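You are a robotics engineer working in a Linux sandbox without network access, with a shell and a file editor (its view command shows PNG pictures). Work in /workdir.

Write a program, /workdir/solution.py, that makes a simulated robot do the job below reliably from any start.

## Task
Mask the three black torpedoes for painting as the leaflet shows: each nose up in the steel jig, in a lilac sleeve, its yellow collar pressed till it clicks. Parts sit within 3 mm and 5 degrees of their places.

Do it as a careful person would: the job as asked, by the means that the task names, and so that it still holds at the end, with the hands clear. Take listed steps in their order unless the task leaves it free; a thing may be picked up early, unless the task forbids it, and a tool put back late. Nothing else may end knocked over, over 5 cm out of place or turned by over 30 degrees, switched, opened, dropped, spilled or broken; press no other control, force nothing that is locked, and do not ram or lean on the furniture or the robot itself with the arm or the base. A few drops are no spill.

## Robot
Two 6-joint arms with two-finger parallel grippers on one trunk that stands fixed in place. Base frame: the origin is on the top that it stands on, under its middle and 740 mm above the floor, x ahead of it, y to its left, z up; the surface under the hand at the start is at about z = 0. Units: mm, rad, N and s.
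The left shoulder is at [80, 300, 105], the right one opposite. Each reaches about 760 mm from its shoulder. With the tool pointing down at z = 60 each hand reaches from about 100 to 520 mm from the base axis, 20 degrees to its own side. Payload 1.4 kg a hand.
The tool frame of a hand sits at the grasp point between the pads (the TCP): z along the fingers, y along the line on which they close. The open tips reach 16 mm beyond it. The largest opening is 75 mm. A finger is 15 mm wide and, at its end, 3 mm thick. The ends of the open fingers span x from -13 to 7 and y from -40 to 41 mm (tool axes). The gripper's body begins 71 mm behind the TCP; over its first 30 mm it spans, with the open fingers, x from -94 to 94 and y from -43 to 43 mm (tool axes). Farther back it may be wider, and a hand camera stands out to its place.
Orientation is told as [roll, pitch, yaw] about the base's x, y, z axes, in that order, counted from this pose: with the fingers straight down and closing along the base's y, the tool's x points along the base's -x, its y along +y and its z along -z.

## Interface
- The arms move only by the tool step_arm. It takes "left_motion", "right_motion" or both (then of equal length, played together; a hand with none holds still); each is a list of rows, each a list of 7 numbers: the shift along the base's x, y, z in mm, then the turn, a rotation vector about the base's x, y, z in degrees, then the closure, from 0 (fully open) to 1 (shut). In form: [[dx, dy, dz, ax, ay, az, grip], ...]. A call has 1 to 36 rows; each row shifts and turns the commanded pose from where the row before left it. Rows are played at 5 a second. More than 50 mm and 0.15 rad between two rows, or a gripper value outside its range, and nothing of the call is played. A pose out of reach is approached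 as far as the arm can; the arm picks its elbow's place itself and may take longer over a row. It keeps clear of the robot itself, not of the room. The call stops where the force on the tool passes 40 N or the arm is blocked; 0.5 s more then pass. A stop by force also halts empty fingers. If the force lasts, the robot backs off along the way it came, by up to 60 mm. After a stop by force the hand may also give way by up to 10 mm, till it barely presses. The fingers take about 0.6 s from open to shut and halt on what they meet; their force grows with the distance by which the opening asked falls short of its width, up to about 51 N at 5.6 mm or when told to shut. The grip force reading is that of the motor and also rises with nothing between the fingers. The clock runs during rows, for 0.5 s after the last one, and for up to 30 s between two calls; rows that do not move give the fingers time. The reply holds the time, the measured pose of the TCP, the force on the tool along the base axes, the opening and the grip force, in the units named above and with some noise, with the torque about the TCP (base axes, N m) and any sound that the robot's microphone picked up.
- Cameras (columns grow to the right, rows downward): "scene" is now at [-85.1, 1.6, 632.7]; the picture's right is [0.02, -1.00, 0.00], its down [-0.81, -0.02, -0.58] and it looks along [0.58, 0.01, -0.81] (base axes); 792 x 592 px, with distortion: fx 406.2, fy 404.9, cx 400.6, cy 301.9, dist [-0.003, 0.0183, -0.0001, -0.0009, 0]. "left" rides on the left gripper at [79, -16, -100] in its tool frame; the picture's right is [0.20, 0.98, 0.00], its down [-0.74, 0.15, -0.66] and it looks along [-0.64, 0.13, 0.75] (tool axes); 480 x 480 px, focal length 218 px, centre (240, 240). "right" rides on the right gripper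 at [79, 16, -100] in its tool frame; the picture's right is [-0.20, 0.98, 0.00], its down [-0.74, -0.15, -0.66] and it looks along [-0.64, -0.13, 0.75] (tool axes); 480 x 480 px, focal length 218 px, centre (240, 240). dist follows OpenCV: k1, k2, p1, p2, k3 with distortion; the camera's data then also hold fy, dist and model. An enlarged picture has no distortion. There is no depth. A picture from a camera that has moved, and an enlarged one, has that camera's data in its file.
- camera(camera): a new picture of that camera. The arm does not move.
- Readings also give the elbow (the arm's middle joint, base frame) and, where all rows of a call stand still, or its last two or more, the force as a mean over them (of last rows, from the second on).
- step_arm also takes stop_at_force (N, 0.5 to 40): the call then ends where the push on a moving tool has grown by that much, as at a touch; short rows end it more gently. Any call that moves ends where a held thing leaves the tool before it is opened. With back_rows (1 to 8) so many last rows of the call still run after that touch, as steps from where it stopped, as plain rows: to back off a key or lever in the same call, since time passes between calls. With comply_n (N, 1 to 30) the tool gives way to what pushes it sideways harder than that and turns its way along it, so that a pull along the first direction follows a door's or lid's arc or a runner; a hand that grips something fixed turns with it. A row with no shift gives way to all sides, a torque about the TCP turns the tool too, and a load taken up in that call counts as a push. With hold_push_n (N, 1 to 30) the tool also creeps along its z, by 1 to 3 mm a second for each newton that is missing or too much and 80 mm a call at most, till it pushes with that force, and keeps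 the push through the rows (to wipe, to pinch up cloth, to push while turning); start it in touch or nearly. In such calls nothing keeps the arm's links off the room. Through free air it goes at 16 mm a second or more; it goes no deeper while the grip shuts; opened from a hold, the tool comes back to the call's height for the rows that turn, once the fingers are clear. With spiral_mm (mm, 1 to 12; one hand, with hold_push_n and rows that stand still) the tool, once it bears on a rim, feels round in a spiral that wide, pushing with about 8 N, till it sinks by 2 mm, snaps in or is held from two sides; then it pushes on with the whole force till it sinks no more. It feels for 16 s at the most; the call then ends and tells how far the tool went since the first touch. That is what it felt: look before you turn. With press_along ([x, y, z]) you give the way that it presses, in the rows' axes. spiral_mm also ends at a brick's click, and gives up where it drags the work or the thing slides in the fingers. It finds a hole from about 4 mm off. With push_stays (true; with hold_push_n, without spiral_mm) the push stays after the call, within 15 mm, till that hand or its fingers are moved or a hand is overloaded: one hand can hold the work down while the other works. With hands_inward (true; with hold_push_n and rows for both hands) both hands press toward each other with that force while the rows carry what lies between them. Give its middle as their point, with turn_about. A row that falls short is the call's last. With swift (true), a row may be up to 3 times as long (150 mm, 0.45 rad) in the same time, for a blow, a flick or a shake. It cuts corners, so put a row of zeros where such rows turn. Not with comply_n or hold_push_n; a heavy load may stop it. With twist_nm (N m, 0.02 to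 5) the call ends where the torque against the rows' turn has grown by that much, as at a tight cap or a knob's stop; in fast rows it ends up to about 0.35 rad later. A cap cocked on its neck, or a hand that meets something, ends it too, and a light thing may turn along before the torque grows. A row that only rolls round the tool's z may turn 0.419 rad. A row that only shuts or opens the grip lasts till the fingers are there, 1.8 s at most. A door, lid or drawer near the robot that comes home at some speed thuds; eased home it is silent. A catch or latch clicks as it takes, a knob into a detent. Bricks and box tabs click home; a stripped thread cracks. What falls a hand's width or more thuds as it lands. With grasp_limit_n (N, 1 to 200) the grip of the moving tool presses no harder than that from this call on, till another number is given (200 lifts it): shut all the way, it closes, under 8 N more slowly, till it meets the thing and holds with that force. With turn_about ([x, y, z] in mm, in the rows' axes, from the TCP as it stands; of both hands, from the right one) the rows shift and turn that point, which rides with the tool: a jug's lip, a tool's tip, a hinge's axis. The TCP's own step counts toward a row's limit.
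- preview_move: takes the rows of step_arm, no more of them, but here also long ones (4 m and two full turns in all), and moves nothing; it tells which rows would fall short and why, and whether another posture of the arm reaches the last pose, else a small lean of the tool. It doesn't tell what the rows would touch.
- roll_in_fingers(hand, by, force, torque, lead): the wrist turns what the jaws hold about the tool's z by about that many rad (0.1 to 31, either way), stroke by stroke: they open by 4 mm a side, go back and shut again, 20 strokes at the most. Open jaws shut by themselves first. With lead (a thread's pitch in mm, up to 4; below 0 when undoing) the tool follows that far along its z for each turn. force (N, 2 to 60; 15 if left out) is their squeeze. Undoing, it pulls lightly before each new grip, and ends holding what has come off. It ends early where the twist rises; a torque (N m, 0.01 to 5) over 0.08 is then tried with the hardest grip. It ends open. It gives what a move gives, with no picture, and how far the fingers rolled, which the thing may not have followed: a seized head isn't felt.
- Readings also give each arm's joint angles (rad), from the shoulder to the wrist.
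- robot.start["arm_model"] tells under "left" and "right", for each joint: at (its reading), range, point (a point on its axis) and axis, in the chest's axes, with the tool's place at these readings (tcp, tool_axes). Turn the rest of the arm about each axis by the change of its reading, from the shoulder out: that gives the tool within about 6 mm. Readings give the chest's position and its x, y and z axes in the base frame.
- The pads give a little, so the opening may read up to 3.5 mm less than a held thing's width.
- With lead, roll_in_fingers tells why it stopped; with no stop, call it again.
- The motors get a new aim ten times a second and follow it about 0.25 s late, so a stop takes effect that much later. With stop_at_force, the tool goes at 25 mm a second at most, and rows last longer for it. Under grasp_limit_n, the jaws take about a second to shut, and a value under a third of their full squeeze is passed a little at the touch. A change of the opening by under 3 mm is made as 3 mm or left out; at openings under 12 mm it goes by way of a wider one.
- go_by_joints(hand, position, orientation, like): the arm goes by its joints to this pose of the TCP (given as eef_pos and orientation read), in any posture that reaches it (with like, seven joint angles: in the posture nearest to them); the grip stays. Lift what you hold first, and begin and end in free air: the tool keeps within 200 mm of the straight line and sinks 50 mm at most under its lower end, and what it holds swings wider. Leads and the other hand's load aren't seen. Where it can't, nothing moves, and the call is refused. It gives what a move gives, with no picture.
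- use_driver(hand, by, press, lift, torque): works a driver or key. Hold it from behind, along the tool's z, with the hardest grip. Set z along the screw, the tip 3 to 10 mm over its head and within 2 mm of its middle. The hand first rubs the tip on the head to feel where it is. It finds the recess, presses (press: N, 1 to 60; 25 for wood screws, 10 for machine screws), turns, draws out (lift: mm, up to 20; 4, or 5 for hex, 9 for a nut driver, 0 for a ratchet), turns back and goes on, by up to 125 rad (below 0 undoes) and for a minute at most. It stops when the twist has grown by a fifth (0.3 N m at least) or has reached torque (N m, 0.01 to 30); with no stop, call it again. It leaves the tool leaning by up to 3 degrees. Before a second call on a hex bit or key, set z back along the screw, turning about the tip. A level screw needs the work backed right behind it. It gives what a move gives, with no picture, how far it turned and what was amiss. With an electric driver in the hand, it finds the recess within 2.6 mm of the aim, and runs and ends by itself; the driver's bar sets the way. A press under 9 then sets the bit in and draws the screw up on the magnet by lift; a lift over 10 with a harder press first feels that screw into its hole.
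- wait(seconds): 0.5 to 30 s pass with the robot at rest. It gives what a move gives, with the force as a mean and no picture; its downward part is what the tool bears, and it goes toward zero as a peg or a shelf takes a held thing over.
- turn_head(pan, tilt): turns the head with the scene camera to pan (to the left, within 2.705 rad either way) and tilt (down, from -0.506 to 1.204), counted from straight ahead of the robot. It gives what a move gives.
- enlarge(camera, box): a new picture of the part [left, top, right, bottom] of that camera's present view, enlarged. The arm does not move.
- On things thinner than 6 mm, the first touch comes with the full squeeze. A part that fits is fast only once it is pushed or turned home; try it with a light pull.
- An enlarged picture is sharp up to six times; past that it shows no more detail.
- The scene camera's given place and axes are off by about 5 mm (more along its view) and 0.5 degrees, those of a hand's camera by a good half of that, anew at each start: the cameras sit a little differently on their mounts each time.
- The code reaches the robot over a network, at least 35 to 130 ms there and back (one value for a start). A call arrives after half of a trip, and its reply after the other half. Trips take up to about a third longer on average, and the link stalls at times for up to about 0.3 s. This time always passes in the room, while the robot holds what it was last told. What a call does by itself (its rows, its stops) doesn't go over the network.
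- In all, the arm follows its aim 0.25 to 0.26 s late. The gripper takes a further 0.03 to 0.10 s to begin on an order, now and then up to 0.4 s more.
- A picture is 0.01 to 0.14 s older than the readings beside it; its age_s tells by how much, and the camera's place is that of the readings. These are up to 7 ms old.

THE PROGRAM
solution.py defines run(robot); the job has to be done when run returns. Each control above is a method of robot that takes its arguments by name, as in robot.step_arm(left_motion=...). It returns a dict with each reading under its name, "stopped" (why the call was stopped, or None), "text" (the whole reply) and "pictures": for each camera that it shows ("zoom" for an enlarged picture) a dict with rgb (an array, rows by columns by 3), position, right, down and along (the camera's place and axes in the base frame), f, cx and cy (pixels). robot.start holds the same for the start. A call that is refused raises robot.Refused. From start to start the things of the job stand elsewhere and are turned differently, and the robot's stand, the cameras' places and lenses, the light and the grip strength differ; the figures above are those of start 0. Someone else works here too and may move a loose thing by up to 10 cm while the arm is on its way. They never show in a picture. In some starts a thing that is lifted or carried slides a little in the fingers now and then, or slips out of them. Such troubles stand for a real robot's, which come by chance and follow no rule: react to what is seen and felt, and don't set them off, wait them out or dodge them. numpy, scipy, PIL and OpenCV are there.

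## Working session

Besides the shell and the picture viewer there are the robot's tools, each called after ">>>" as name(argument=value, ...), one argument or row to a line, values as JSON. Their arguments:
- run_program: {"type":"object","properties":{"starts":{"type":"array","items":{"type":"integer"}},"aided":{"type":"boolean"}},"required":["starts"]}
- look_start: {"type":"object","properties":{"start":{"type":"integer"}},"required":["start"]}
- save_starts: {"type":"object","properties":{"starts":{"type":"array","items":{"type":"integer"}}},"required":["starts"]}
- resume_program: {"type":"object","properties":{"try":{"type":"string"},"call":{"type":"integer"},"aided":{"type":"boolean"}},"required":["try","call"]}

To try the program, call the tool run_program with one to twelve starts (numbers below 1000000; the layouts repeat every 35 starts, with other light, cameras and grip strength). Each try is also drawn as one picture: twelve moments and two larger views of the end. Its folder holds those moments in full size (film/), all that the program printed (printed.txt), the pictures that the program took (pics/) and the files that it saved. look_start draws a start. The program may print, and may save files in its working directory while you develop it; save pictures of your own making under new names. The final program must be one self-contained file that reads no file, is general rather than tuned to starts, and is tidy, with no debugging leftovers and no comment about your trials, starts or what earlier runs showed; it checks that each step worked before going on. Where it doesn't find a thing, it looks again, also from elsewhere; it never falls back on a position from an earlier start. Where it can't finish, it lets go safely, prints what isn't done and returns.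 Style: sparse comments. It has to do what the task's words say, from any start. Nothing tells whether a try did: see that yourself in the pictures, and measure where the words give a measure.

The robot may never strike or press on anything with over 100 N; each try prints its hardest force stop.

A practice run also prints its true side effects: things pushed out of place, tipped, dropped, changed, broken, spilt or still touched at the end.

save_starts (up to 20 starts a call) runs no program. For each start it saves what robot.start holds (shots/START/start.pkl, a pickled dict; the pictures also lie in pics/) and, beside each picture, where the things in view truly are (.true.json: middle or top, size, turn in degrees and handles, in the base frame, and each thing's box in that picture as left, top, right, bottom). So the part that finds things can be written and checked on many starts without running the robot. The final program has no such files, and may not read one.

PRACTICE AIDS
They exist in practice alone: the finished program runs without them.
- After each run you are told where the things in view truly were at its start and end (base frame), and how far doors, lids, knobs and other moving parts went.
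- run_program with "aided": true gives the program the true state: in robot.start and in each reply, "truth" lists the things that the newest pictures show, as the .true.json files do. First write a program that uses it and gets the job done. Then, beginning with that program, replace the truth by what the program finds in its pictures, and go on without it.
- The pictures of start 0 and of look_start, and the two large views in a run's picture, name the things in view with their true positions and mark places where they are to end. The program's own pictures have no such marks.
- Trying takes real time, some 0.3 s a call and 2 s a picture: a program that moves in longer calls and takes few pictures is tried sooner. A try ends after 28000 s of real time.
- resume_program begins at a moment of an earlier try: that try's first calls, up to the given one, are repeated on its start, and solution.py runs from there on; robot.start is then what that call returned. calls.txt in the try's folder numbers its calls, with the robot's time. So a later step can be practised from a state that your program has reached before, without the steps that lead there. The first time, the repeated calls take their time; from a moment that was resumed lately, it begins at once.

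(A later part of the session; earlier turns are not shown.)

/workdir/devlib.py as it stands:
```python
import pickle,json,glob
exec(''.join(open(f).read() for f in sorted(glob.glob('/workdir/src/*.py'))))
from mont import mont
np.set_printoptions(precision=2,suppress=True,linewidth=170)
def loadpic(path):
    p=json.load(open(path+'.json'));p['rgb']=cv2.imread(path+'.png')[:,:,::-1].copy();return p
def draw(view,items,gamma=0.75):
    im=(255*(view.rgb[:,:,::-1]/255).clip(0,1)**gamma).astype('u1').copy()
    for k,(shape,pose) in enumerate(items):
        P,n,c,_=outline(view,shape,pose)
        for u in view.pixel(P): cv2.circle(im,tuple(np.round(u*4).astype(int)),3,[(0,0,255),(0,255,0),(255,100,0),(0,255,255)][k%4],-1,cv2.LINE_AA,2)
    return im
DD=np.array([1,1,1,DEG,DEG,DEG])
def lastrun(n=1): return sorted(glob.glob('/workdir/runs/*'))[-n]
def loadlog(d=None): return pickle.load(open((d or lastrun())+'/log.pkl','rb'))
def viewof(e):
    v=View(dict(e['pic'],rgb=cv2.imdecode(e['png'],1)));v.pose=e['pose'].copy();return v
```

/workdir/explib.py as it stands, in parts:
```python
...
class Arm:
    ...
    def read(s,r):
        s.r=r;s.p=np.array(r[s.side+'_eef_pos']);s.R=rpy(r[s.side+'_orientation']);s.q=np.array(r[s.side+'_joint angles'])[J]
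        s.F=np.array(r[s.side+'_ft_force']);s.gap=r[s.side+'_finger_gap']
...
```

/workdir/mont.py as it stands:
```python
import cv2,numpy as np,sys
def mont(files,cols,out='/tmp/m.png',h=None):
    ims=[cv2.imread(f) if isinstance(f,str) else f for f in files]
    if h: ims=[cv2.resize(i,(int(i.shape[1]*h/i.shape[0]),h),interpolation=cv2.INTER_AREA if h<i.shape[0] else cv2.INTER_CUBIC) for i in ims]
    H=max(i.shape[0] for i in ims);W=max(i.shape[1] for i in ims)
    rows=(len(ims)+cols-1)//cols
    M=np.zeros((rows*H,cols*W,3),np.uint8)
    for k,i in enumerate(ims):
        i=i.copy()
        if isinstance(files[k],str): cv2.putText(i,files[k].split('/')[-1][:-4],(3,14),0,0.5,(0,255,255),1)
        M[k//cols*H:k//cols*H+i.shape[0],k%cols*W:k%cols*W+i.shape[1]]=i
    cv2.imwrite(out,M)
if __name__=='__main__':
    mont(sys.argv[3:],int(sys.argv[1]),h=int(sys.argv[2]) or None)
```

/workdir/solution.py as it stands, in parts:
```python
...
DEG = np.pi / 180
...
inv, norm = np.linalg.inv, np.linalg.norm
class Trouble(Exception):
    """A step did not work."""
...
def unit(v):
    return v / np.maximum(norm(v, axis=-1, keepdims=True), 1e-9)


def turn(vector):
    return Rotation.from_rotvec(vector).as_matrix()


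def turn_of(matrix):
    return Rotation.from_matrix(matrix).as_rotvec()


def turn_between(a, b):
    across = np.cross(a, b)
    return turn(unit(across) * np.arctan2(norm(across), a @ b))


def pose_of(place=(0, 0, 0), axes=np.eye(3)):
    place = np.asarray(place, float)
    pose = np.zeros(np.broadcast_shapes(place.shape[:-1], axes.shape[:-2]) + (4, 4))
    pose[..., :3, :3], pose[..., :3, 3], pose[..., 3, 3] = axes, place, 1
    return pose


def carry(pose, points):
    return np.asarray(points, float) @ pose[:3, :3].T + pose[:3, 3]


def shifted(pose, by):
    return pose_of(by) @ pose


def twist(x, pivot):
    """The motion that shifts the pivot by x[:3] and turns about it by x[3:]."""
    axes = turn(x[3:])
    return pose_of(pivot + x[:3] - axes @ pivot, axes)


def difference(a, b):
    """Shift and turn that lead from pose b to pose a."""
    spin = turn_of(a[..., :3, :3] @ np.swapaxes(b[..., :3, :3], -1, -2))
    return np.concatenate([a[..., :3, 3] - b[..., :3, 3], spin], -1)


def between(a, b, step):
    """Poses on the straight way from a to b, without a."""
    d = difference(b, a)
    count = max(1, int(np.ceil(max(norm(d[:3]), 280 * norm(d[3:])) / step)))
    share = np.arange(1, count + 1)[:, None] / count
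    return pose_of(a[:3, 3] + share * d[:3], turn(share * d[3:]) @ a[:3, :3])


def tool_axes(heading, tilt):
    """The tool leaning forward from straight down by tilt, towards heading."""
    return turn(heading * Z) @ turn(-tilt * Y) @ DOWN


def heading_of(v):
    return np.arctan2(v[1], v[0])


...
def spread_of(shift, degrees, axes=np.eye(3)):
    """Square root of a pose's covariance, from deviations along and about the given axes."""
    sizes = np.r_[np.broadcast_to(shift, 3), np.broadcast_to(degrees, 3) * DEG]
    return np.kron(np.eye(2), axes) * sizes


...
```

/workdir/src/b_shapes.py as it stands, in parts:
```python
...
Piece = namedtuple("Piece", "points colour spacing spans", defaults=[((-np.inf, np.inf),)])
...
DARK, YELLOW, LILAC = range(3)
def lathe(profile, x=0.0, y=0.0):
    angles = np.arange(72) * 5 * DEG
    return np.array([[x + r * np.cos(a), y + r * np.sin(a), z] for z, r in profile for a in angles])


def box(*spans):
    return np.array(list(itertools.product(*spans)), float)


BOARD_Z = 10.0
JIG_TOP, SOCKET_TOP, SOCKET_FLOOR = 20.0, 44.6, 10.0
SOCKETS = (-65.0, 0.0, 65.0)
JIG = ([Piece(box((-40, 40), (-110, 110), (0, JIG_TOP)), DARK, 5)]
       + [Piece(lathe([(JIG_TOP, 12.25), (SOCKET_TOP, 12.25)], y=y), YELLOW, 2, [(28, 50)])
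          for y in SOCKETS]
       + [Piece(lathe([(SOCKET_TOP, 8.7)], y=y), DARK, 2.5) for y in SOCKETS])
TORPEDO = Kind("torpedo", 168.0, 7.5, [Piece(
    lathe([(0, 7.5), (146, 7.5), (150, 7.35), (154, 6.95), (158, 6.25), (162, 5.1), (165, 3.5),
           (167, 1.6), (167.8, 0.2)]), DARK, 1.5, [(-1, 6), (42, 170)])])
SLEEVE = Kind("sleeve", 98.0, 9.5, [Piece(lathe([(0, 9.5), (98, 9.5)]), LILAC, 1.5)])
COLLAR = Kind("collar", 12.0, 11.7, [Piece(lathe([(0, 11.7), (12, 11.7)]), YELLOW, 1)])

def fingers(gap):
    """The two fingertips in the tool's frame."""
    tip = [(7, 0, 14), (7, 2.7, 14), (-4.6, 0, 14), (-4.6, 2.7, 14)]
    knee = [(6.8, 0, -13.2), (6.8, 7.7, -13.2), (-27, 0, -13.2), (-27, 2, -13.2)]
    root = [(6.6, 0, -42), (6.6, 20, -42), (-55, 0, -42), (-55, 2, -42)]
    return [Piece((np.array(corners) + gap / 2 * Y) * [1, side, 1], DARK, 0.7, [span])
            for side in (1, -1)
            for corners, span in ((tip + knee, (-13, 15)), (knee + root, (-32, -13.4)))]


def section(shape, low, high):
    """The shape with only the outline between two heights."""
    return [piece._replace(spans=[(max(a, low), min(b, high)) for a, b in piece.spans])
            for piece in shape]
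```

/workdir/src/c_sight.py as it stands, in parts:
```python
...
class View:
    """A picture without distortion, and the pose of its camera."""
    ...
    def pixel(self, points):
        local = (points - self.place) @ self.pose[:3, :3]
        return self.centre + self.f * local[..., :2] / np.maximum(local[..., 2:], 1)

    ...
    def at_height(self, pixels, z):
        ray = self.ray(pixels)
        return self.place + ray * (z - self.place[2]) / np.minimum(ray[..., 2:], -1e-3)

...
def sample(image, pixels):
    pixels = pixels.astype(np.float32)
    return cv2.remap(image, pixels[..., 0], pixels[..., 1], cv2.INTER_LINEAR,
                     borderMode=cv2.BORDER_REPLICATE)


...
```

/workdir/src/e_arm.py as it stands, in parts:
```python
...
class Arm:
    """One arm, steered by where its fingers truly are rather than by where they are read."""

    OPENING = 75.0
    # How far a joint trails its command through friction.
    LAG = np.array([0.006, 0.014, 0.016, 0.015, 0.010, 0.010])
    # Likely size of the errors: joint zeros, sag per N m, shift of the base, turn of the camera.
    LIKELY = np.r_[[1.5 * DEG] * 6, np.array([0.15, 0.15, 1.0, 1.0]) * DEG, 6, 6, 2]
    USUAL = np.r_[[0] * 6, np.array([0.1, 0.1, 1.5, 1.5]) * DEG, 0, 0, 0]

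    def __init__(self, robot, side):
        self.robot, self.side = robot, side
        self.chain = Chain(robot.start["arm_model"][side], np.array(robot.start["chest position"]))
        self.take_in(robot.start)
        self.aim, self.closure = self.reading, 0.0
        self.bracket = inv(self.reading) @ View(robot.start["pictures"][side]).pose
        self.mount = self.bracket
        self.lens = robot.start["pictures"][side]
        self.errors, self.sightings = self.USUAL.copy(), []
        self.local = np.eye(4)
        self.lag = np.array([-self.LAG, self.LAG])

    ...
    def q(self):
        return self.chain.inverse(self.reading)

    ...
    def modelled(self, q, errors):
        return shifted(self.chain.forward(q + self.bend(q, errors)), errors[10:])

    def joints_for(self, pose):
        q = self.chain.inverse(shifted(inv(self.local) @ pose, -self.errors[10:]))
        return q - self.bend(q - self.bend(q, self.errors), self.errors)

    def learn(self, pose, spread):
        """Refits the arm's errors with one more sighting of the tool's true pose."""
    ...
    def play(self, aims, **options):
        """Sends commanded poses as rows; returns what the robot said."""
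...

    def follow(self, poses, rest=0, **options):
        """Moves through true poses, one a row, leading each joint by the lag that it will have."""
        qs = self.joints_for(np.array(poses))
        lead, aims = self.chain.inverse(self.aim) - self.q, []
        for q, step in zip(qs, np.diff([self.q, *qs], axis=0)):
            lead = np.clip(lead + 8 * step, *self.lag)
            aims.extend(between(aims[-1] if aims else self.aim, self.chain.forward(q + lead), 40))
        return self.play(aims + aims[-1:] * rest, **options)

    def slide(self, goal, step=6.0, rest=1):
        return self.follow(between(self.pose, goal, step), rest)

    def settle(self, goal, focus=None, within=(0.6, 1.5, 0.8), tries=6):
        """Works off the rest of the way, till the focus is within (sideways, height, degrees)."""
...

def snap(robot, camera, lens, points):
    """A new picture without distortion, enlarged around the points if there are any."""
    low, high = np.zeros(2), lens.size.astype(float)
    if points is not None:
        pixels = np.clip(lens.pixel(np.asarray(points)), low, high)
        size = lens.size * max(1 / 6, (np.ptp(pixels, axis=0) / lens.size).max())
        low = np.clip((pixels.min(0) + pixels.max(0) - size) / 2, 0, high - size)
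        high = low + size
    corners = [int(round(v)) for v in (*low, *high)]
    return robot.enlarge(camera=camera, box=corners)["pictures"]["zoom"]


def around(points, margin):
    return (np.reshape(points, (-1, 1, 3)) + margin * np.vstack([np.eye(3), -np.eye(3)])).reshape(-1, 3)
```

```bash
cd /workdir
cat > src/d_bench.py <<'EOF'
# ---------------------------------------------------------------- the bench

class Part:
    def __init__(self, kind, pose, match=1.0):
        self.kind, self.pose, self.match = kind, pose, match

    @property
    def ends(self):
        return carry(self.pose, [0 * Z, self.kind.length * Z])

    @property
    def middle(self):
        return self.ends.mean(0)

    @property
    def upright(self):
        return self.pose[2, 2] > 0.9

    @property
    def shape(self):
        """What shows of it: a standing torpedo has its tail in a block."""
        sunk = self.kind is TORPEDO and self.upright
        return section(self.kind.shape, 52 if sunk else -1, 200)


def lying_axes(axis):
    """Axes of a lying part, x downward."""
    down = unit(axis * axis[2] - Z)
    return np.array([down, np.cross(axis, down), axis]).T


class Bench:
    """What the scene camera knows: the jig, what is stacked in its sockets, and the loose parts."""

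    def __init__(self, robot):
        self.robot = robot
        self.lens = View(robot.start["pictures"]["scene"])
        self.correction = np.eye(4)
        self.jig, self.back = None, None
        self.stacks = [{} for _ in SOCKETS]
        self.loose, self.blocks = [], []

    def look(self, points=None):
        return View(snap(self.robot, "scene", self.lens, points), self.correction)

    def turn_head(self, pan, tilt):
        self.robot.turn_head(pan=float(pan), tilt=float(tilt))
        self.correction = np.eye(4)
        self.lens = View(self.robot.camera(camera="scene")["pictures"]["scene"])

    def socket(self, index, height=SOCKET_TOP):
        return self.jig @ pose_of([0, SOCKETS[index], height])

    def face_the_jig(self):
        """Turns the head to the jig and corrects the camera so that the jig stands level."""
        for pan in (0, -0.5, 0.5, -1, 1):
            self.turn_head(pan, 0.9)
            found = self.find_jig(spread_of(8, [0.7, 0.7, 3]))
            if found is not None:
                break
        else:
            raise Trouble("the jig was not found")
        self.turn_head(heading_of(found[:3, 3] - self.lens.place), 0.9)
        found = self.check_jig(found, spread_of(8, 0.7))
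        if found is None:
            raise Trouble("the jig was lost from sight")
        level = twist(np.r_[0, 0, 0, turn_of(turn_between(found[:3, 2], Z))], self.lens.place)
        middle = (level @ found)[:3, 3]
        ray = middle - self.lens.place
        self.correction = shifted(level, ray * (BOARD_Z - middle[2]) / ray[2])
        self.lens.pose = self.correction @ self.lens.pose
        self.jig = self.correction @ found
        self.back = self.jig[0, 3] + 160

    def check_jig(self, pose, spread):
        view = self.look(around(carry(pose, JIG[0].points), 35))
        found = fit(view, JIG, fit(view, JIG, pose, spread).pose, spread)
        return found.pose if found.match > 0.5 else None

    def find_jig(self, spread):
        """Looks for brass spots in a row at the sockets' pitch."""
        view = self.look()
        spots = view.at_height(yellow_spots(view), BOARD_Z + (JIG_TOP + SOCKET_TOP) / 2)
        rows = [(norm(a + c - 2 * b) + abs(norm(c - a) - np.ptp(SOCKETS)), b, c - a)
                for a, b, c in itertools.permutations(spots[norm(spots, axis=1) < 750], 3)
                if c[1] > a[1]]
        for misfit, middle, along in sorted(rows, key=lambda row: row[0])[:4]:
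            if misfit < 25:
                guess = pose_of([*middle[:2], BOARD_Z], turn((heading_of(along) - np.pi / 2) * Z))
                found = self.check_jig(guess, spread)
                if found is not None:
                    return found
        return None

    def survey(self):
        level = spread_of([6, 6, 0], [0, 0, 3])
        jig = self.check_jig(self.jig, level)
        jig = self.find_jig(level) if jig is None else jig
        if jig is None:
            raise Trouble("the jig was lost from sight")
        self.jig = jig
        self.stacks = [self.inspect(index) for index in range(len(SOCKETS))]
        view = self.look()
        known, self.loose = self.loose, []
        for kind in (TORPEDO, SLEEVE, COLLAR):
            wanted = sum(kind.name not in stack for stack in self.stacks)
            found = [part for part in known if part.kind is kind and is_still_there(view, part)]
            if len(found) < wanted:
                found += self.search(view, kind, found, wanted - len(found))
            self.loose += found
        self.blocks += [part.pose[:3, 3] for part in self.loose
                        if part.kind is TORPEDO and part.upright
                        and all(norm(part.pose[:3, 3] - block) > 15 for block in self.blocks)]

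    def inspect(self, index):
        """The parts in a socket, by name."""
        seat = self.socket(index, SOCKET_FLOOR)
        view = self.look(around(carry(seat, [20 * Z, 190 * Z]), 22))
        lean = spread_of([0.2, 0.2, 0.3], [1.5, 1.5, 0])
        pivot = self.socket(index, 25)[:3, 3]
        nose = fit(view, section(TORPEDO.shape, 155, 200), seat, lean, pivot)
        bare = fit(view, section(TORPEDO.shape, 50, 200), seat, lean, pivot)
        if bare.match > 0.8:
            return {"torpedo": Part(TORPEDO, bare.pose)}
        if nose.match < 0.5:
            return {}
        stack = {}
        for kind, height in ((SLEEVE, SLEEVE_SEAT), (COLLAR, COLLAR_SEAT)):
            found = fit(view, kind.shape, nose.pose @ pose_of(height * Z), spread_of([0.7, 0.7, 6], 0.7))
            if found.match > 0.5:
                stack[kind.name] = Part(kind, found.pose)
        if stack or bare.match > 0.5:
            stack["torpedo"] = Part(TORPEDO, nose.pose)
        return stack

    def search(self, view, kind, known, wanted):
        """Further loose parts of a kind, each checked in an enlarged picture."""
        others = known + [part for stack in self.stacks for part in stack.values()]
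        found = []
        for guesses in itertools.islice(self.guesses(view, kind, others), wanted + 5):
            close = self.look(around([guess.ends for guess in guesses], 25))
            best = max((settled_fit(close, guess) for guess in guesses), key=lambda part: part.match)
            if best.match > 0.6 and all(norm(best.middle - part.middle) > 12 for part in known + found):
                found.append(best)
            if len(found) == wanted:
                break
        return found

    def guesses(self, view, kind, others):
        """For each patch of the kind's colour, best first, the ways that a part might be there."""
        blank = np.ones(view.rgb.shape[:2], np.float32)
        for part in others:
            blot(blank, view, carry(part.pose, part.kind.shape[0].points))
        for piece in JIG[1:4]:
            blot(blank, view, carry(self.jig, piece.points))
        if kind is COLLAR:
            for spot in yellow_spots(view, blank):
                flat, rolled = (view.at_height(spot, BOARD_Z + z) for z in (7, kind.radius))
                if flat[0] < self.back:
                    ways = [lying_axes(turn(a * DEG * Z) @ X) for a in range(0, 180, 20)]
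                    yield ([Part(kind, pose_of(flat - 7 * Z))]
                           + [Part(kind, pose_of(rolled, way) @ pose_of(-6 * Z)) for way in ways])
            return
        colour = view.colours[..., kind.shape[0].colour]
        board = np.median(sample(colour, view.pixel(carry(self.jig, lathe([(0, 125)])))[None]))
        mask = np.clip(colour - board - (2.3 if kind is TORPEDO else 0.3), 0, 1)
        while True:
            rods = [best_rod(view, mask, blank, kind, upright, self.back) for upright in (True, False)]
            merit, best = max(rods, key=lambda rod: rod[0])
            if merit < 0.35:
                return
            parts = [part for value, part in rods if value > merit - 0.25
                     and norm(view.pixel(part.middle) - view.pixel(best.middle)) < 25]
            turned = pose_of(kind.length * Z, turn(np.pi * X))
            yield parts + [Part(kind, part.pose @ turned) for part in parts
                           if kind is TORPEDO and not part.upright]
            blot(blank, view, carry(best.pose, kind.shape[0].points))

    def obstacles(self, without=()):
        """Boxes (pose, half sizes) and rods (ends, radius) to keep clear of."""
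        boxes = [(self.jig, [40, 110, JIG_TOP]),
                 (pose_of([self.back + 100, self.jig[1, 3], 0]), [100, 260, 280])]
        boxes += [(pose_of(block), [18, 18, 46]) for block in self.blocks]
        rods = [([self.socket(k, z)[:3, 3] for z in (20, 36)], 14) for k in range(len(SOCKETS))]
        for part in self.loose + [part for stack in self.stacks for part in stack.values()]:
            if part not in without:
                inset = min(part.kind.radius - 2, part.kind.length / 2 - 1) * part.pose[:3, 2]
                rods.append((part.ends + [inset, -inset], part.kind.radius + 1))
        return boxes, rods


def yellow_spots(view, blank=1.0):
    """Middles of the yellow patches, the yellowest first."""
    yellow = (view.colours[..., YELLOW] - np.median(view.colours[..., YELLOW])) * blank
    mask = cv2.morphologyEx((yellow > 1.7).astype(np.uint8), cv2.MORPH_CLOSE, np.ones((3, 3)))
    count, labels, stats, _ = cv2.connectedComponentsWithStats(mask)
    order = sorted((k for k in range(1, count) if 8 < stats[k, 4] < 900),
                   key=lambda k: -yellow[labels == k].mean())
    return stats[order, :2] + (stats[order, 2:4] - 1) / 2


def blot(image, view, points):
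    hull = cv2.convexHull(view.pixel(points).round().astype(np.int32))
    cv2.fillConvexPoly(image, hull, 0)
    cv2.polylines(image, [hull], True, 0, 2)


def best_rod(view, mask, blank, kind, upright, back):
    """The standing or lying part that covers the mask best, and its merit."""
    sunk = 48 if upright and kind is TORPEDO else 0
    middle, length = (kind.length + sunk) / 2, kind.length - sunk
    centres = view.at_height(np.argwhere(mask * blank > 0.6)[:, ::-1],
                             BOARD_Z + (middle if upright else kind.radius))
    centres = centres[(centres[:, 0] < back) & (centres[:, 0] > 0) & (abs(centres[:, 1]) < 750)]
    centres = centres[::1 + len(centres) // 12000]
    best = (-1.0, Part(kind, np.eye(4)))
    axes = [Z] if upright else [turn(a * DEG * Z) @ X for a in range(0, 180, 5)]
    for axis in axes if len(centres) else []:
        side = (kind.radius + 4) * unit(np.cross(axis, centres - view.place))[:, None]
        line = centres[:, None] + np.linspace(-0.46, 0.46, 10)[:, None] * length * axis
        beyond = centres[:, None] + np.outer([-1, 1], axis) * (length / 2 + kind.radius + 3)
        inside = sample(mask * blank, view.pixel(line)).mean(1)
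        outside = sample(mask, view.pixel(np.hstack([line + side, line - side, beyond]))).mean(1)
        k = np.argmax(inside - outside)
        if inside[k] - outside[k] > best[0]:
            pose = pose_of(centres[k] - middle * axis, np.eye(3) if upright else lying_axes(axis))
            best = (inside[k] - outside[k], Part(kind, pose))
    return best


def settled_fit(view, part):
    """Fits a part that stands or lies at rest."""
    if part.upright:
        lean = 0.7 if part.kind is TORPEDO else 0.2
        spread, pivot = spread_of([4, 4, 0.5], [lean, lean, 0]), part.ends[0]
    else:
        spread, pivot = spread_of([5, 5, 1], [0.3, 0.3, 8 if part.kind is COLLAR else 3]), part.middle
    found = fit(view, part.shape, part.pose, spread, pivot)
    return Part(part.kind, found.pose, found.match * found.seen)


def is_still_there(view, part):
    found = settled_fit(view, part)
    return found.match > 0.7 and norm(found.middle - part.middle) < 1.5


EOF
cat > src/f_paths.py <<'EOF'
# ---------------------------------------------------------------- paths

# Balls (x, z, radius) that cover a finger, in the tool's frame.
FINGER_BALLS = np.array([(4, 12, 3), (-3, 12, 3), (3, 3, 4), (-11, 3, 4), (2, -10, 5), (-20, -10, 5),
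                         (0, -24, 7), (-32, -24, 7), (-2, -39, 10), (-25, -40, 10), (-48, -41, 9),
                         (-6, -55, 13), (-35, -56, 13), (-62, -57, 11), (-85, -62, 11)], float)


def hand_balls(arm, gap, held=None):
    """Balls (x, y, z, radius) that cover the hand and a part in it, in the tool's frame."""
    balls = [(x, side * (gap / 2 + r), z, r) for x, z, r in FINGER_BALLS for side in (1, -1)]
    balls += [(x, y, -81, 20) for x in (-15, -44, -75) for y in (-28, 0, 28)]
    balls += [(-44, 0, -115, 36), (-44, 0, -160, 38)]
    balls += [(x, arm.bracket[1, 3], -109, r) for x, r in ((86, 20), (55, 10), (35, 10), (10, 12))]
    if held:
        heights = np.arange(6, held.kind.length, 12)[:, None]
        balls += [(*p, held.kind.radius + 1) for p in carry(held.pose, heights * Z)]
    return np.array(balls, float)


def arm_balls(arm, qs, hand):
    """Centres and radii of balls over the whole arm; the first six cover its base and upper arm."""
    links, p = arm.chain.links(qs), arm.chain.points
    groups = [(links[0], [(*p[0] - 30 * Z, 55), (*p[1], 55)]),
              (links[1], [(*c, 42) for c in np.linspace(p[1], p[2], 5)[1:]]),
              (links[2], [(*c, 42) for c in np.linspace(p[2] + 60 * Z, p[3], 5)]),
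              (links[3], [(*p[4] + 60 * Z, 40)]),
              (arm.local @ arm.modelled(qs, arm.errors), hand)]
    centres = [np.array(balls)[:, :3] @ motion[:, :3, :3].transpose(0, 2, 1) + motion[:, None, :3, 3]
               for motion, balls in groups]
    return np.hstack(centres), np.concatenate([np.array(balls)[:, 3] for _, balls in groups])


class Space:
    """The free room around one arm."""

    def __init__(self, arm, other, obstacles, gap, held=None):
        self.arm, self.hand = arm, hand_balls(arm, gap, held)
        self.boxes, self.rods = obstacles
        self.other = arm_balls(other, other.q[None], hand_balls(other, other.gap)[28:])

    def clearance(self, qs, floor=BOARD_Z):
        centres, radii = arm_balls(self.arm, qs, self.hand)
        moving = centres[:, 6:]
        gaps = [moving[..., 2] - floor]
        for pose, half in self.boxes:
            gaps.append(norm(np.maximum(abs(carry(inv(pose), moving)) - half, 0), axis=-1))
        for (a, b), radius in self.rods:
            share = np.clip((moving - a) @ (b - a) / np.sum((b - a) ** 2), 0, 1)
            gaps.append(norm(moving - a - share[..., None] * (b - a), axis=-1) - radius)
        gaps.append((norm(moving[:, :, None] - self.other[0], axis=-1) - self.other[1]).min(-1) - 20)
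        own = norm(centres[:, 12:, None] - centres[:, None, :6], axis=-1) - radii[:6] - radii[12:, None]
        return np.minimum((np.min(gaps, 0) - radii[6:]).min(1), own.min((1, 2)) - 5)

    def cost_of(self, poses, floor=BOARD_Z):
        """How awkward the straight way through some poses is; infinite where it cannot be gone."""
        way = np.vstack([poses[:1]] + [between(a, b, 15) for a, b in zip(poses, poses[1:])])
        qs = self.arm.joints_for(way)
        room = self.arm.chain.room(qs).min()
        if room < 0.06 or abs(np.diff(qs, axis=0)).max(initial=0) > 0.3:
            return np.inf
        free = self.clearance(qs, floor).min()
        if free < 3:
            return np.inf
        return (max(0, 25 - free) / 7) ** 2 + (max(0, 0.25 - room) / 0.12) ** 2 + np.max(qs[:, 4] ** 2)

    def leg(self, a, b):
        """Evenly spaced joint angles from a to b, their spacing in mm and their clearances."""
        length = norm((b - a) * [480, 420, 450, 260, 190, 140])
        qs = np.linspace(a, b, 2 + int(length / 18))
        return qs, length / (len(qs) - 1), self.clearance(qs)

    def detours(self, q):
        """Joint angles with the hand higher up or farther in."""
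        pose = self.arm.local @ self.arm.modelled(q, self.arm.errors)
        outward = turn(q[0] * Z) @ X
        found = [q]
        for up, back in itertools.product((0, 45, 100, 170, 240), (0, 90, -70)):
            tilts = turn(np.outer(np.arange(0, 50, 10) * DEG, np.cross(outward, Z)))
            qs = self.arm.joints_for(pose_of(pose[:3, 3] + up * Z - back * outward, tilts @ pose[:3, :3]))
            found += list(qs[self.arm.chain.room(qs) > 0.1][:1]) if up or back else []
        return found

    def route(self, goal):
        """Rows of joint angles that lead to a pose, slower where things are near."""
        first, last = self.detours(self.arm.q), self.detours(self.arm.joints_for(goal))
        least = min(6.0, self.clearance(np.array([first[0], last[0]])).min() - 1.5)

        def cost(a, b):
            _, spacing, free = self.leg(a, b)
            if free.min() < least:
                return np.inf
            return spacing * np.sum(1 + (np.maximum(0, 40 - free[1:]) / 9) ** 2)

        out, home = [cost(first[0], q) for q in first], [cost(q, last[0]) for q in last]
        best, corners = np.inf, None
        for i, k in sorted(np.ndindex(len(first), len(last)), key=lambda ik: out[ik[0]] + home[ik[1]]):
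            if out[i] + home[k] + 300 * norm((first[i] - last[k])[:3]) < best:
                total = out[i] + home[k] + cost(first[i], last[k])
                if total < best:
                    best, corners = total, [first[0], first[i], last[k], last[0]]
        if corners is None:
            raise Trouble(f"no free way for the {self.arm.side} arm")
        rows = []
        for a, b in zip(corners, corners[1:]):
            qs, spacing, free = self.leg(a, b)
            pace = np.clip(0.6 * np.minimum(free[1:], free[:-1]), 8, 40)
            pace[[0, -1]] = np.minimum(pace[[0, -1]], 14)
            times = np.r_[0, np.cumsum(spacing / pace)]
            ticks = np.linspace(0, times[-1], 1 + int(np.ceil(times[-1])))[1:]
            rows += [a + (b - a) * share for share in np.interp(ticks, times, np.linspace(0, 1, len(qs)))]
        return rows or last[:1]


EOF
python3 - <<'EOF'
s=open('src/e_arm.py').read()
a=s.index('    # Likely size');b=s.index('    def __init__')
s=s[:a]+'''    # The errors of the readings (joint zeros, sag per N m, shift): usual value and likely spread.
    USUAL = np.r_[[0] * 6, np.array([0.03, 0.03, 0.7, 0.7]) * DEG, 0, 0, 0]
    LIKELY = np.r_[np.array([0.6, 0.4, 0.4, 3, 3, 3, 0.05, 0.05, 0.4, 0.5]) * DEG, 15, 15, 6]

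'''+s[b:]
s=s.replace('''    def follow(self, poses, rest=0, **options):
        """Moves through true poses, one a row, leading each joint by the lag that it will have."""
        qs = self.joints_for(np.array(poses))
''','''    def follow(self, qs, rest=1, **options):
        """Moves through joint angles, a set a row, leading each joint by the lag that it will have."""
''').replace("self.follow(between(self.pose, goal, step), rest)","self.follow(self.joints_for(between(self.pose, goal, step)), rest)")
a=s.index('def snap(')
snap=s[a:];s=s[:a]
open('src/e_arm.py','w').write(s)
open('src/c_sight.py','a').write(snap)
s=open('src/b_shapes.py').read()
s=s.replace('''

def fingers''','''# Where a sleeve's and a collar's foot belong, counted from the torpedo's tail.
SLEEVE_SEAT = SOCKET_TOP - SOCKET_FLOOR
COLLAR_SEAT = SLEEVE_SEAT + SLEEVE.length


def fingers''')
open('src/b_shapes.py','w').write(s)
EOF
cat > src/g_job.py <<'EOF'
# ---------------------------------------------------------------- the job

Plan = namedtuple("Plan", "cost arm part index grasp standoff lift heading")
SQUEEZE = {"torpedo": 35, "sleeve": 6, "collar": 45}


def grasps(part):
    """Tool poses for taking a part, in the part's frame, each with a cost."""
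    if part.kind is TORPEDO:
        holds = [(45, 110, 0), (50, 105, 0.2), (56, 96, 1.5), (62, 90, 3)]
    elif part.kind is SLEEVE:
        holds = [(45, 78, 0), (52, 78, 0.3), (35, 82, 0.5), (60, 78, 1.5)]
    else:
        holds = [(tilt, 18.5, abs(tilt - 24) / 8) for tilt in (24, 30, 36, 15, 42)]
    for tilt, height, cost in holds:
        yield tilt * DEG, height, cost


class Job:
    def __init__(self, robot):
        self.robot = robot
        self.arms = [Arm(robot, "left"), Arm(robot, "right")]
        self.bench = Bench(robot)

    def space(self, arm, gap=None, held=None, without=()):
        other = self.arms[arm is self.arms[0]]
        obstacles = ([], []) if self.bench.jig is None else self.bench.obstacles(without)
        return Space(arm, other, obstacles, arm.gap if gap is None else gap, held)

    def travel(self, arm, goal, held=None):
        arm.follow(self.space(arm, held=held).route(goal), rest=2)

    def park(self, arm):
        heading = np.sign(arm.chain.base[1]) * 20 * DEG
        place = arm.chain.base * [1, 1, 0] + turn(heading * Z) @ [225, 0, 330]
        arm.local = np.eye(4)
        if norm(arm.pose[:3, 3] - place) > 30:
            self.travel(arm, pose_of(place, tool_axes(heading, 52 * DEG)))

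    def rise(self, arm):
        """Straight up out of whatever the hand starts among; the wrist has to tilt for that."""
        start = arm.pose
        outward = turn(arm.q[0] * Z) @ X
        top = pose_of([*start[:2, 3], 320], turn(50 * DEG * np.cross(outward, Z)) @ start[:3, :3])
        way = between(start, top, 4)
        arm.follow(arm.joints_for(np.array([*way[:7], *way[8:-1:5], top])), rest=0)

    def find_fingers(self, arm):
        """Measures where the camera truly sits on the hand."""
        view = arm.look(carry(arm.pose, box((-40, 10), (-60, 60), (-30, 22))))
        found = fit(view, fingers(arm.gap), arm.pose, spread_of(4, 0))
        if found.match < 0.45:
            raise Trouble(f"the {arm.side} camera does not show the fingers")
        arm.mount = inv(found.pose) @ view.pose

    def sight_jig(self, arm):
        """Measures the hand's true pose against the jig."""
        view = arm.look()
        spread = spread_of(3, 1) if arm.sightings else spread_of(10, 4)
        found = fit(view, JIG, self.bench.jig, spread, view.place)
        found = fit(view, JIG, found.pose, spread_of(3, 1), arm.pose[:3, 3])
        if found.match < 0.5 or found.seen < 0.25:
            return False
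        arm.learn(self.bench.jig @ inv(found.pose) @ arm.pose, found.spread)
        return True

    def calibrate(self, arm):
        jig = self.bench.jig[:3, 3]
        ahead = heading_of(jig - arm.chain.base)
        spots = [(70, 265, 0, 38), (30, 190, 15, 42), (70, 150, -15, 30), (120, 265, 0, 38),
                 (80, 230, 20, 42), (80, 230, -20, 42), (160, 265, 0, 38), (130, 200, 0, 35)]
        for back, z, aside, tilt in spots:
            heading = ahead + aside * DEG
            goal = pose_of(jig + turn(heading * Z) @ [-back, 0, z - jig[2]], tool_axes(heading, tilt * DEG))
            if len(arm.sightings) < 3 and self.space(arm).cost_of([goal]) < 3:
                self.travel(arm, goal)
                self.sight_jig(arm)
        if not arm.sightings:
            raise Trouble(f"the {arm.side} camera does not show the jig")

    def anchor(self, arm, part, shape):
        """Corrects the hand's pose by where its camera sees a part of known pose."""
        low, high = max(shape[0].spans[0][0], 0), min(shape[0].spans[-1][1], part.kind.length)
        view = arm.look(around(carry(part.pose, [low * Z, high * Z]), part.kind.radius + 14))
        found = fit(view, shape, part.pose, spread_of([3, 3, 2], 0.4), arm.pose[:3, 3])
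        if found.match < 0.55:
            raise Trouble(f"the {part.kind.name} is not where it was")
        arm.local = part.pose @ inv(found.pose) @ arm.local

    def way_in(self, kind, index):
        """A part's pose where it starts to go on, and where it belongs."""
        if kind is TORPEDO:
            return self.bench.socket(index), self.bench.socket(index, SOCKET_FLOOR)
        torpedo = self.bench.stacks[index]["torpedo"].pose
        seat = SLEEVE_SEAT if kind is SLEEVE else COLLAR_SEAT
        return torpedo @ pose_of(TORPEDO.length * Z), torpedo @ pose_of(seat * Z)

    def plan_placing(self, arm, kind, index, tilt, height):
        """The cost and the heading of the best way to put a part on, held in that way."""
        mouth, seat = self.way_in(kind, index)
        space = self.space(arm, 2 * kind.radius + 18, without=self.bench.stacks[index].values())
        ahead = heading_of(seat[:3, 3] - arm.chain.base)
        sight = heading_of(seat[:3, 3] - self.bench.lens.place)
        options = []
        for heading in ahead + np.arange(-36, 37, 12) * DEG:
            grasp = pose_of(height * Z, tool_axes(heading - heading_of(seat[:3, 0]), tilt))
            way = [shifted(mouth @ grasp, 22 * Z), seat @ grasp, retreat_from(seat @ grasp, kind)]
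            blind = max(0, 32 - abs(heading - sight) / DEG) / 10
            options.append((space.cost_of(way) + blind ** 2, heading))
        return min(options)

    def plan(self, kind, indices):
        plans = []
        for arm in self.arms:
            index = max(indices, key=lambda k: norm(self.bench.socket(k)[:3, 3] - arm.chain.base))
            placings = {}
            for part in self.bench.loose:
                if part.kind is not kind:
                    continue
                space = self.space(arm, 2 * kind.radius + 22, without=[part])
                ahead = heading_of(part.middle - arm.chain.base)
                for tilt, height, cost in grasps(part):
                    if (tilt, height) not in placings:
                        placings[tilt, height] = self.plan_placing(arm, kind, index, tilt, height)
                    placing, heading = placings[tilt, height]
                    if placing == np.inf:
                        continue
                    for aside in np.arange(-105, 106, 15) * DEG:
                        grasp = pose_of(height * Z, tool_axes(ahead + aside, tilt))
                        at = part.pose @ grasp
                        standoff = retreat_from(at, kind)
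                        lift = shifted(at, (68 if kind is TORPEDO else 40) * Z)
                        total = cost + placing + 0.5 * aside ** 2 + space.cost_of([standoff, at, lift], -15)
                        plans.append(Plan(total, arm, part, index, grasp, standoff, lift, heading))
        plans = [plan for plan in plans if plan.cost < np.inf]
        if not plans:
            raise Trouble(f"no {kind.name} within reach")
        return min(plans, key=lambda plan: plan.cost)

    def pick(self, plan):
        """Takes the part and returns it in the tool's frame."""
        arm, part = plan.arm, plan.part
        width, at = 2 * part.kind.radius, part.pose @ plan.grasp
        arm.grip(width + 22)
        self.travel(arm, plan.standoff)
        self.anchor(arm, part, part.shape)
        arm.slide(plan.standoff)
        near = shifted(at, 6 * Z) if part.kind is COLLAR else at
        arm.slide(near, 7)
        self.anchor(arm, part, part.shape)
        if part.kind is COLLAR:
            arm.settle(near, within=(1, 2, 1), tries=2)
            arm.slide(at, 2)
        arm.settle(at, within=(0.8, 0.8, 0.8))
        arm.grip(0, SQUEEZE[part.kind.name])
        if not -5 < arm.gap - width < 2:
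            raise Trouble(f"the {part.kind.name} is not between the fingers")
        held = Part(part.kind, inv(arm.pose) @ part.pose)
        held.pose[1, 3] -= carry(held.pose, plan.grasp[2, 3] * Z)[1]
        self.bench.loose.remove(part)
        arm.slide(plan.lift, 6)
        return held

    def measure_held(self, arm, held, slack):
        """Finds the part in the fingers, by the hand's camera and then the scene camera."""
        kind = held.kind
        grip = inv(held.pose)[2, 3]
        top = kind.length + 1 if kind is COLLAR else grip - 18
        shape = section(kind.shape, -1, top)
        ends = carry(arm.pose @ held.pose, [0 * Z, top * Z])
        view = arm.look(around(ends, kind.radius + 12))
        spread = spread_of([3, 0.5, 3], [0.7, 3, 0.7], arm.pose[:3, :3])
        near = fit(view, shape, arm.pose @ held.pose, spread, arm.pose[:3, 3])
        if near.match < 0.4:
            raise Trouble(f"the {kind.name} does not show in the fingers")
        view = self.bench.look(around(ends, kind.radius + 12))
        far = fit(view, shape, near.pose, near.spread, arm.pose[:3, 3], slack)
        held.pose = inv(arm.pose) @ (far if far.match > 0.4 else near).pose

    def place(self, plan, held):
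        arm, kind, index = plan.arm, held.kind, plan.index
        mouth, seat = self.way_in(kind, index)

        def tool_for(pose):
            axis, now = pose[:3, 2], held.pose[:3, 2]
            axes = tool_axes(plan.heading, np.arccos(-now[2]))
            axes = turn_between(axes @ now, axis) @ axes
            return pose_of(pose[:3, 3] - axes @ held.pose[:3, 3], axes)

        def above(pose, by):
            return pose @ pose_of(by * Z)

        def locate():
            if kind is TORPEDO:
                self.sight_jig(arm)
            else:
                self.anchor(arm, self.bench.stacks[index]["torpedo"],
                            section(TORPEDO.shape, 136 if kind is COLLAR else 110, 200))
            self.measure_held(arm, held, 0.2)
            show('located',arm,held,mouth)

        self.travel(arm, tool_for(above(mouth, 20)), held)
        for height in (12, 4):
            locate()
            goal = tool_for(above(mouth, height))
            arm.slide(goal, 3)
            arm.settle(goal, mouth[:3, 3], (0.4, 1.5, 0.6))
            show('settled',arm,held,mouth)
        locate()
        depth = (inv(seat) @ mouth)[2, 3]
        if kind is TORPEDO:
            arm.settle(tool_for(above(mouth, 2.5)), mouth[:3, 3], (0.35, 1, 0.7))
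            show('settled',arm,held,mouth)
        for down in {"torpedo": (4, 12, 20, 28, 36, 44, 50), "sleeve": (15, 40, 80, 120, 130, 136, 140), "collar": (8, 16, 20, 24, 28, 32,36,40,45)}[kind.name]:
            said = arm.slide(tool_for(above(mouth, -down)), 3 if kind is not SLEEVE else 5)
            show('down %d'%down,arm,held,mouth)
            if 'click' in said: break
        dbg_pics(self,arm,mouth)
        arm.play([arm.reading] * 2)
        arm.grip(2 * kind.radius + 18, SQUEEZE[kind.name])
        show('open',arm,held,mouth)
        arm.slide(retreat_from(arm.pose, kind), 8)
        self.bench.stacks[index][kind.name] = Part(kind, seat)

    def work(self):
        for arm in self.arms:
            self.rise(arm)
        for arm in self.arms:
            self.park(arm)
            self.find_fingers(arm)
        self.bench.face_the_jig()
        for _ in range(10):
            self.bench.survey()
            for kind in (TORPEDO, SLEEVE, COLLAR):
                indices = [k for k, stack in enumerate(self.bench.stacks) if kind.name not in stack]
                if indices:
                    break
            else:
                return
            plan = self.plan(kind, indices)
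            if not plan.arm.sightings:
                self.calibrate(plan.arm)
                plan = self.plan(kind, indices)
            self.place(plan, self.pick(plan))
            self.park(plan.arm)


def retreat_from(pose, kind):
    """The pose from which the hand comes in to a standing part, and to which it leaves."""
    ahead = unit(np.cross(pose[:3, 1], Z))
    return shifted(pose, 48 * Z - 8 * ahead if kind is COLLAR else 25 * Z - 42 * ahead)


def run(robot):
    Job(robot).work()
EOF
cat > dev.py <<'EOF'

# ---- dev hooks
import pickle,time,sys
np.set_printoptions(precision=1,suppress=True,linewidth=170,floatmode='fixed')
LOG=[];LAST={}
DD=np.array([1,1,1,DEG,DEG,DEG])
OUT=open('dev.txt','w')
def say(*a): print('[%d %.0fs]'%(LAST['spy'].n,LAST.get('t',0)),*a,file=OUT,flush=True)
class Spy:
    def __init__(s,robot): s.r=robot;s.start=robot.start;s.Refused=robot.Refused;s.n=0;LAST['truth']=robot.start.get('truth');LAST['spy']=s
    def __getattr__(s,name):
        def call(**kw):
            r=getattr(s.r,name)(**kw);s.n+=1
            if 'truth' in r: LAST['truth']=r['truth']
            if 'time_s' in r: LAST['t']=r['time_s'];LAST['r']=r
            if name=='step_arm':
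                extra=[l for l in r['text'].split('\n') if not l.startswith(('left_','right_','time_s','chest','head pan','left joints','right joints'))]
                extra=[l for l in extra if 'mean' not in l]
                if extra or r['stopped']: say('   !!',r['stopped'],extra)
            return r
        return call
def truth(word,near):
    T=[t for t in (LAST.get('truth') or []) if word in t['name']]
    if not T: return ''
    t=min(T,key=lambda t:norm(t['centre']-near));return 'TRUE %s t%s %s'%(np.array(t['centre']).astype(int),t['tilt'],t['foot_top_z'][0])
def show(tag,arm,held,mouth):
    P=arm.pose@held.pose;D=inv(mouth)@P;mid=carry(P,held.kind.length/2*Z)
    say('  ',tag,D[:3,3],'lean',D[:2,2]/DEG,'F',arm.force,'gap',arm.gap,truth(held.kind.name,mid))
def dbg_pics(job,arm,mouth):
    arm.look();job.bench.look(around(mouth[:3,3],60))
_snap=snap
def snap(*a):
    p=_snap(*a);p['n']=LAST['spy'].n
    LOG.append(dict(n=p['n'],cam=a[1],png=cv2.imencode('.jpg',p['rgb'],[1,98,cv2.IMWRITE_JPEG_SAMPLING_FACTOR,cv2.IMWRITE_JPEG_SAMPLING_FACTOR_444])[1],pic={k:x for k,x in p.items() if k!='rgb'},pose=View(p).pose,fits=[],truth=LAST.get('truth'),tag=sys._getframe(2).f_code.co_name))
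    return p
_vi=View.__init__
def vi(s,p,*a): _vi(s,p,*a);s.n=p.get('n')
View.__init__=vi
_fit=fit
def fit(view,shape,pose,spread,*a,**k):
    f=_fit(view,shape,pose,spread,*a,**k);who=sys._getframe(1).f_code.co_name
    for e in LOG[::-1]:
        if e['n']==view.n:
            e['pose']=view.pose.copy();e['fits'].append(dict(who=who,shape=[(p.points.astype('f4'),)+tuple(p[1:]) for p in shape],pose0=pose.copy(),spread=spread,a=a,k=k,pose=f.pose,match=f.match,seen=f.seen));break
    if who not in('settled_fit','check_jig','inspect'): say('     fit',who,'%.2f %.2f'%(f.match,f.seen),difference(f.pose,pose)/DD)
    return f
def hook(cls,name,after):
    old=getattr(cls,name)
    def new(s,*a,**k):
        t=time.process_time();r=old(s,*a,**k);after(s,r,time.process_time()-t,*a);return r
    setattr(cls,name,new)
def _sv(b,r,t,*a):
    say('SURVEY %.1fs'%t,b.jig[:2,3],' '.join('%s%s%s'%(p.kind.name[0],'' if p.upright else '-lying',p.middle.round().astype(int)) for p in b.loose))
    say('   stacks',' | '.join(' '.join('%s %.1f'%(n[0],p.pose[2,3])+(str(p.pose[:2,2]/DEG) if n[0]=='t' else '') for n,p in s.items()) for s in b.stacks))
hook(Bench,'survey',_sv)
hook(Job,'plan',lambda j,p,t,*a:say('PLAN %.1fs cost %.1f'%(t,p.cost),p.arm.side,p.part.kind.name,p.part.middle,'socket',p.index,'tilt %.0f'%(np.arccos(-p.grasp[2,2])/DEG),'head %.0f -> %.0f'%(heading_of(np.cross(p.standoff[:3,1],Z))/DEG,p.heading/DEG)))
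_run=run
def run(robot):
    t=time.time()
    try: _run(Spy(robot))
    finally:
        say('END real %.0fs cpu %.0fs'%(time.time()-t,time.process_time()));pickle.dump(LOG,open('log.pkl','wb'))
EOF
cat >> devlib.py <<'EOF'
def shapeof(f): return [Piece(p[0].astype(float),*p[1:]) for p in f['shape']]
EOF
cat > pics.py <<'EOF'
# pics.py RUNPREFIX cols height n1 n2 ...  (call numbers) -> /tmp/m.png with fits drawn
from devlib import *
import sys
d=glob.glob('/workdir/runs/'+sys.argv[1]+'*')[0];L=loadlog(d);ims=[]
for n in map(int,sys.argv[4:]):
    e=min(L,key=lambda e:abs(e['n']-n));im=draw(viewof(e),[(shapeof(f),f['pose']) for f in e['fits'][-4:]])
    cv2.putText(im,'%d %s '%(e['n'],e['tag'])+' '.join('%.2f'%f['match'] for f in e['fits'][-4:]),(3,20),0,0.65,(0,255,255),2);ims.append(im)
mont(ims,int(sys.argv[2]),h=int(sys.argv[3]))
EOF
cat > build.sh <<'EOF'
#!/bin/bash
cd /workdir; if [ "$1" = final ]; then cat src/*.py > solution.py; else cat src/*.py dev.py $@ > solution.py; fi; python3 -m py_compile solution.py
EOF
chmod +x build.sh; ./build.sh; df -h /workdir | tail -1
```

```text
/dev/vda        252G  1.6G   80G   2% /
```

>>> run_program(
  starts=[2],
  aided=true,
)

```text
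start 2: the program crashed; ended at 242 s after 203 calls; force stops 0; side effects: mask torpedo2 is still touched; picture: runs/006_start2/film.png
truly, at the start (base frame, mm): primed torpedo middle [407.0, 80.0, 94.0], turned -90.0 degrees; lilac masking sleeve middle [437.0, -300.0, 59.0], turned -90.0 degrees; primed torpedo middle [372.0, 135.0, 94.0], turned -90.0 degrees; lilac masking sleeve middle [402.0, -355.0, 59.0], turned -90.0 degrees; primed torpedo middle [337.0, 190.0, 94.0], turned -90.0 degrees; lilac masking sleeve middle [367.0, -410.0, 59.0], turned -90.0 degrees; yellow masking collar middle [258.0, -348.0, 16.0], turned -93.0 degrees; yellow masking collar middle [226.0, -157.0, 16.0], turned -74.0 degrees; yellow masking collar middle [203.0, -213.0, 16.0], turned 36.0 degrees; spray jig middle [387.0, -110.0, 33.0], turned -90.0 degrees; masking board middle [357.0, -110.0, 28.0], turned -90.0 degrees; leaflet middle [642.0, -110.0, 133.0], turned -90.0 degrees; blue tray middle [247.0, 635.0, 13.0], turned -90.0 degrees
truly, at the end (base frame, mm): primed torpedo middle [387.0, -45.0, 100.0], turned -116.0 degrees; lilac masking sleeve middle [437.0, -300.0, 59.0], turned -90.0 degrees; primed torpedo middle [387.0, -110.0, 100.0], turned -135.0 degrees; lilac masking sleeve middle [402.0, -355.0, 59.0], turned -90.0 degrees; primed torpedo middle [409.0, -170.0, 139.0], turned -131.0 degrees; lilac masking sleeve middle [367.0, -410.0, 59.0], turned -90.0 degrees; yellow masking collar middle [258.0, -348.0, 16.0], turned -93.0 degrees; yellow masking collar middle [226.0, -157.0, 16.0], turned -74.0 degrees; yellow masking collar middle [203.0, -213.0, 16.0], turned 37.0 degrees; spray jig middle [387.0, -110.0, 33.0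], turned -90.0 degrees; masking board middle [357.0, -110.0, 28.0], turned -90.0 degrees; leaflet middle [642.0, -110.0, 133.0], turned -90.0 degrees; blue tray middle [247.0, 635.0, 13.0], turned -90.0 degrees
Traceback (most recent call last):
  File "solution.py", line 1203, in run
    try: _run(Spy(robot))
         ~~~~^^^^^^^^^^^^
  File "solution.py", line 1143, in run
    Job(robot).work()
    ~~~~~~~~~~~~~~~^^
  File "solution.py", line 1132, in work
    self.place(plan, self.pick(plan))
    ~~~~~~~~~~^^^^^^^^^^^^^^^^^^^^^^^
  File "solution.py", line 1107, in place
    arm.play([arm.reading] * 2)
    ~~~~~~~~^^^^^^^^^^^^^^^^^^^
  File "solution.py", line 713, in play
    reply = self.robot.step_arm(**{self.side + "_motion": rows}, **options)
  File "solution.py", line 1156, in call
    r=getattr(s.r,name)(**kw);s.n+=1
Refused: row 1 steps farther than a row can; nothing moved
```

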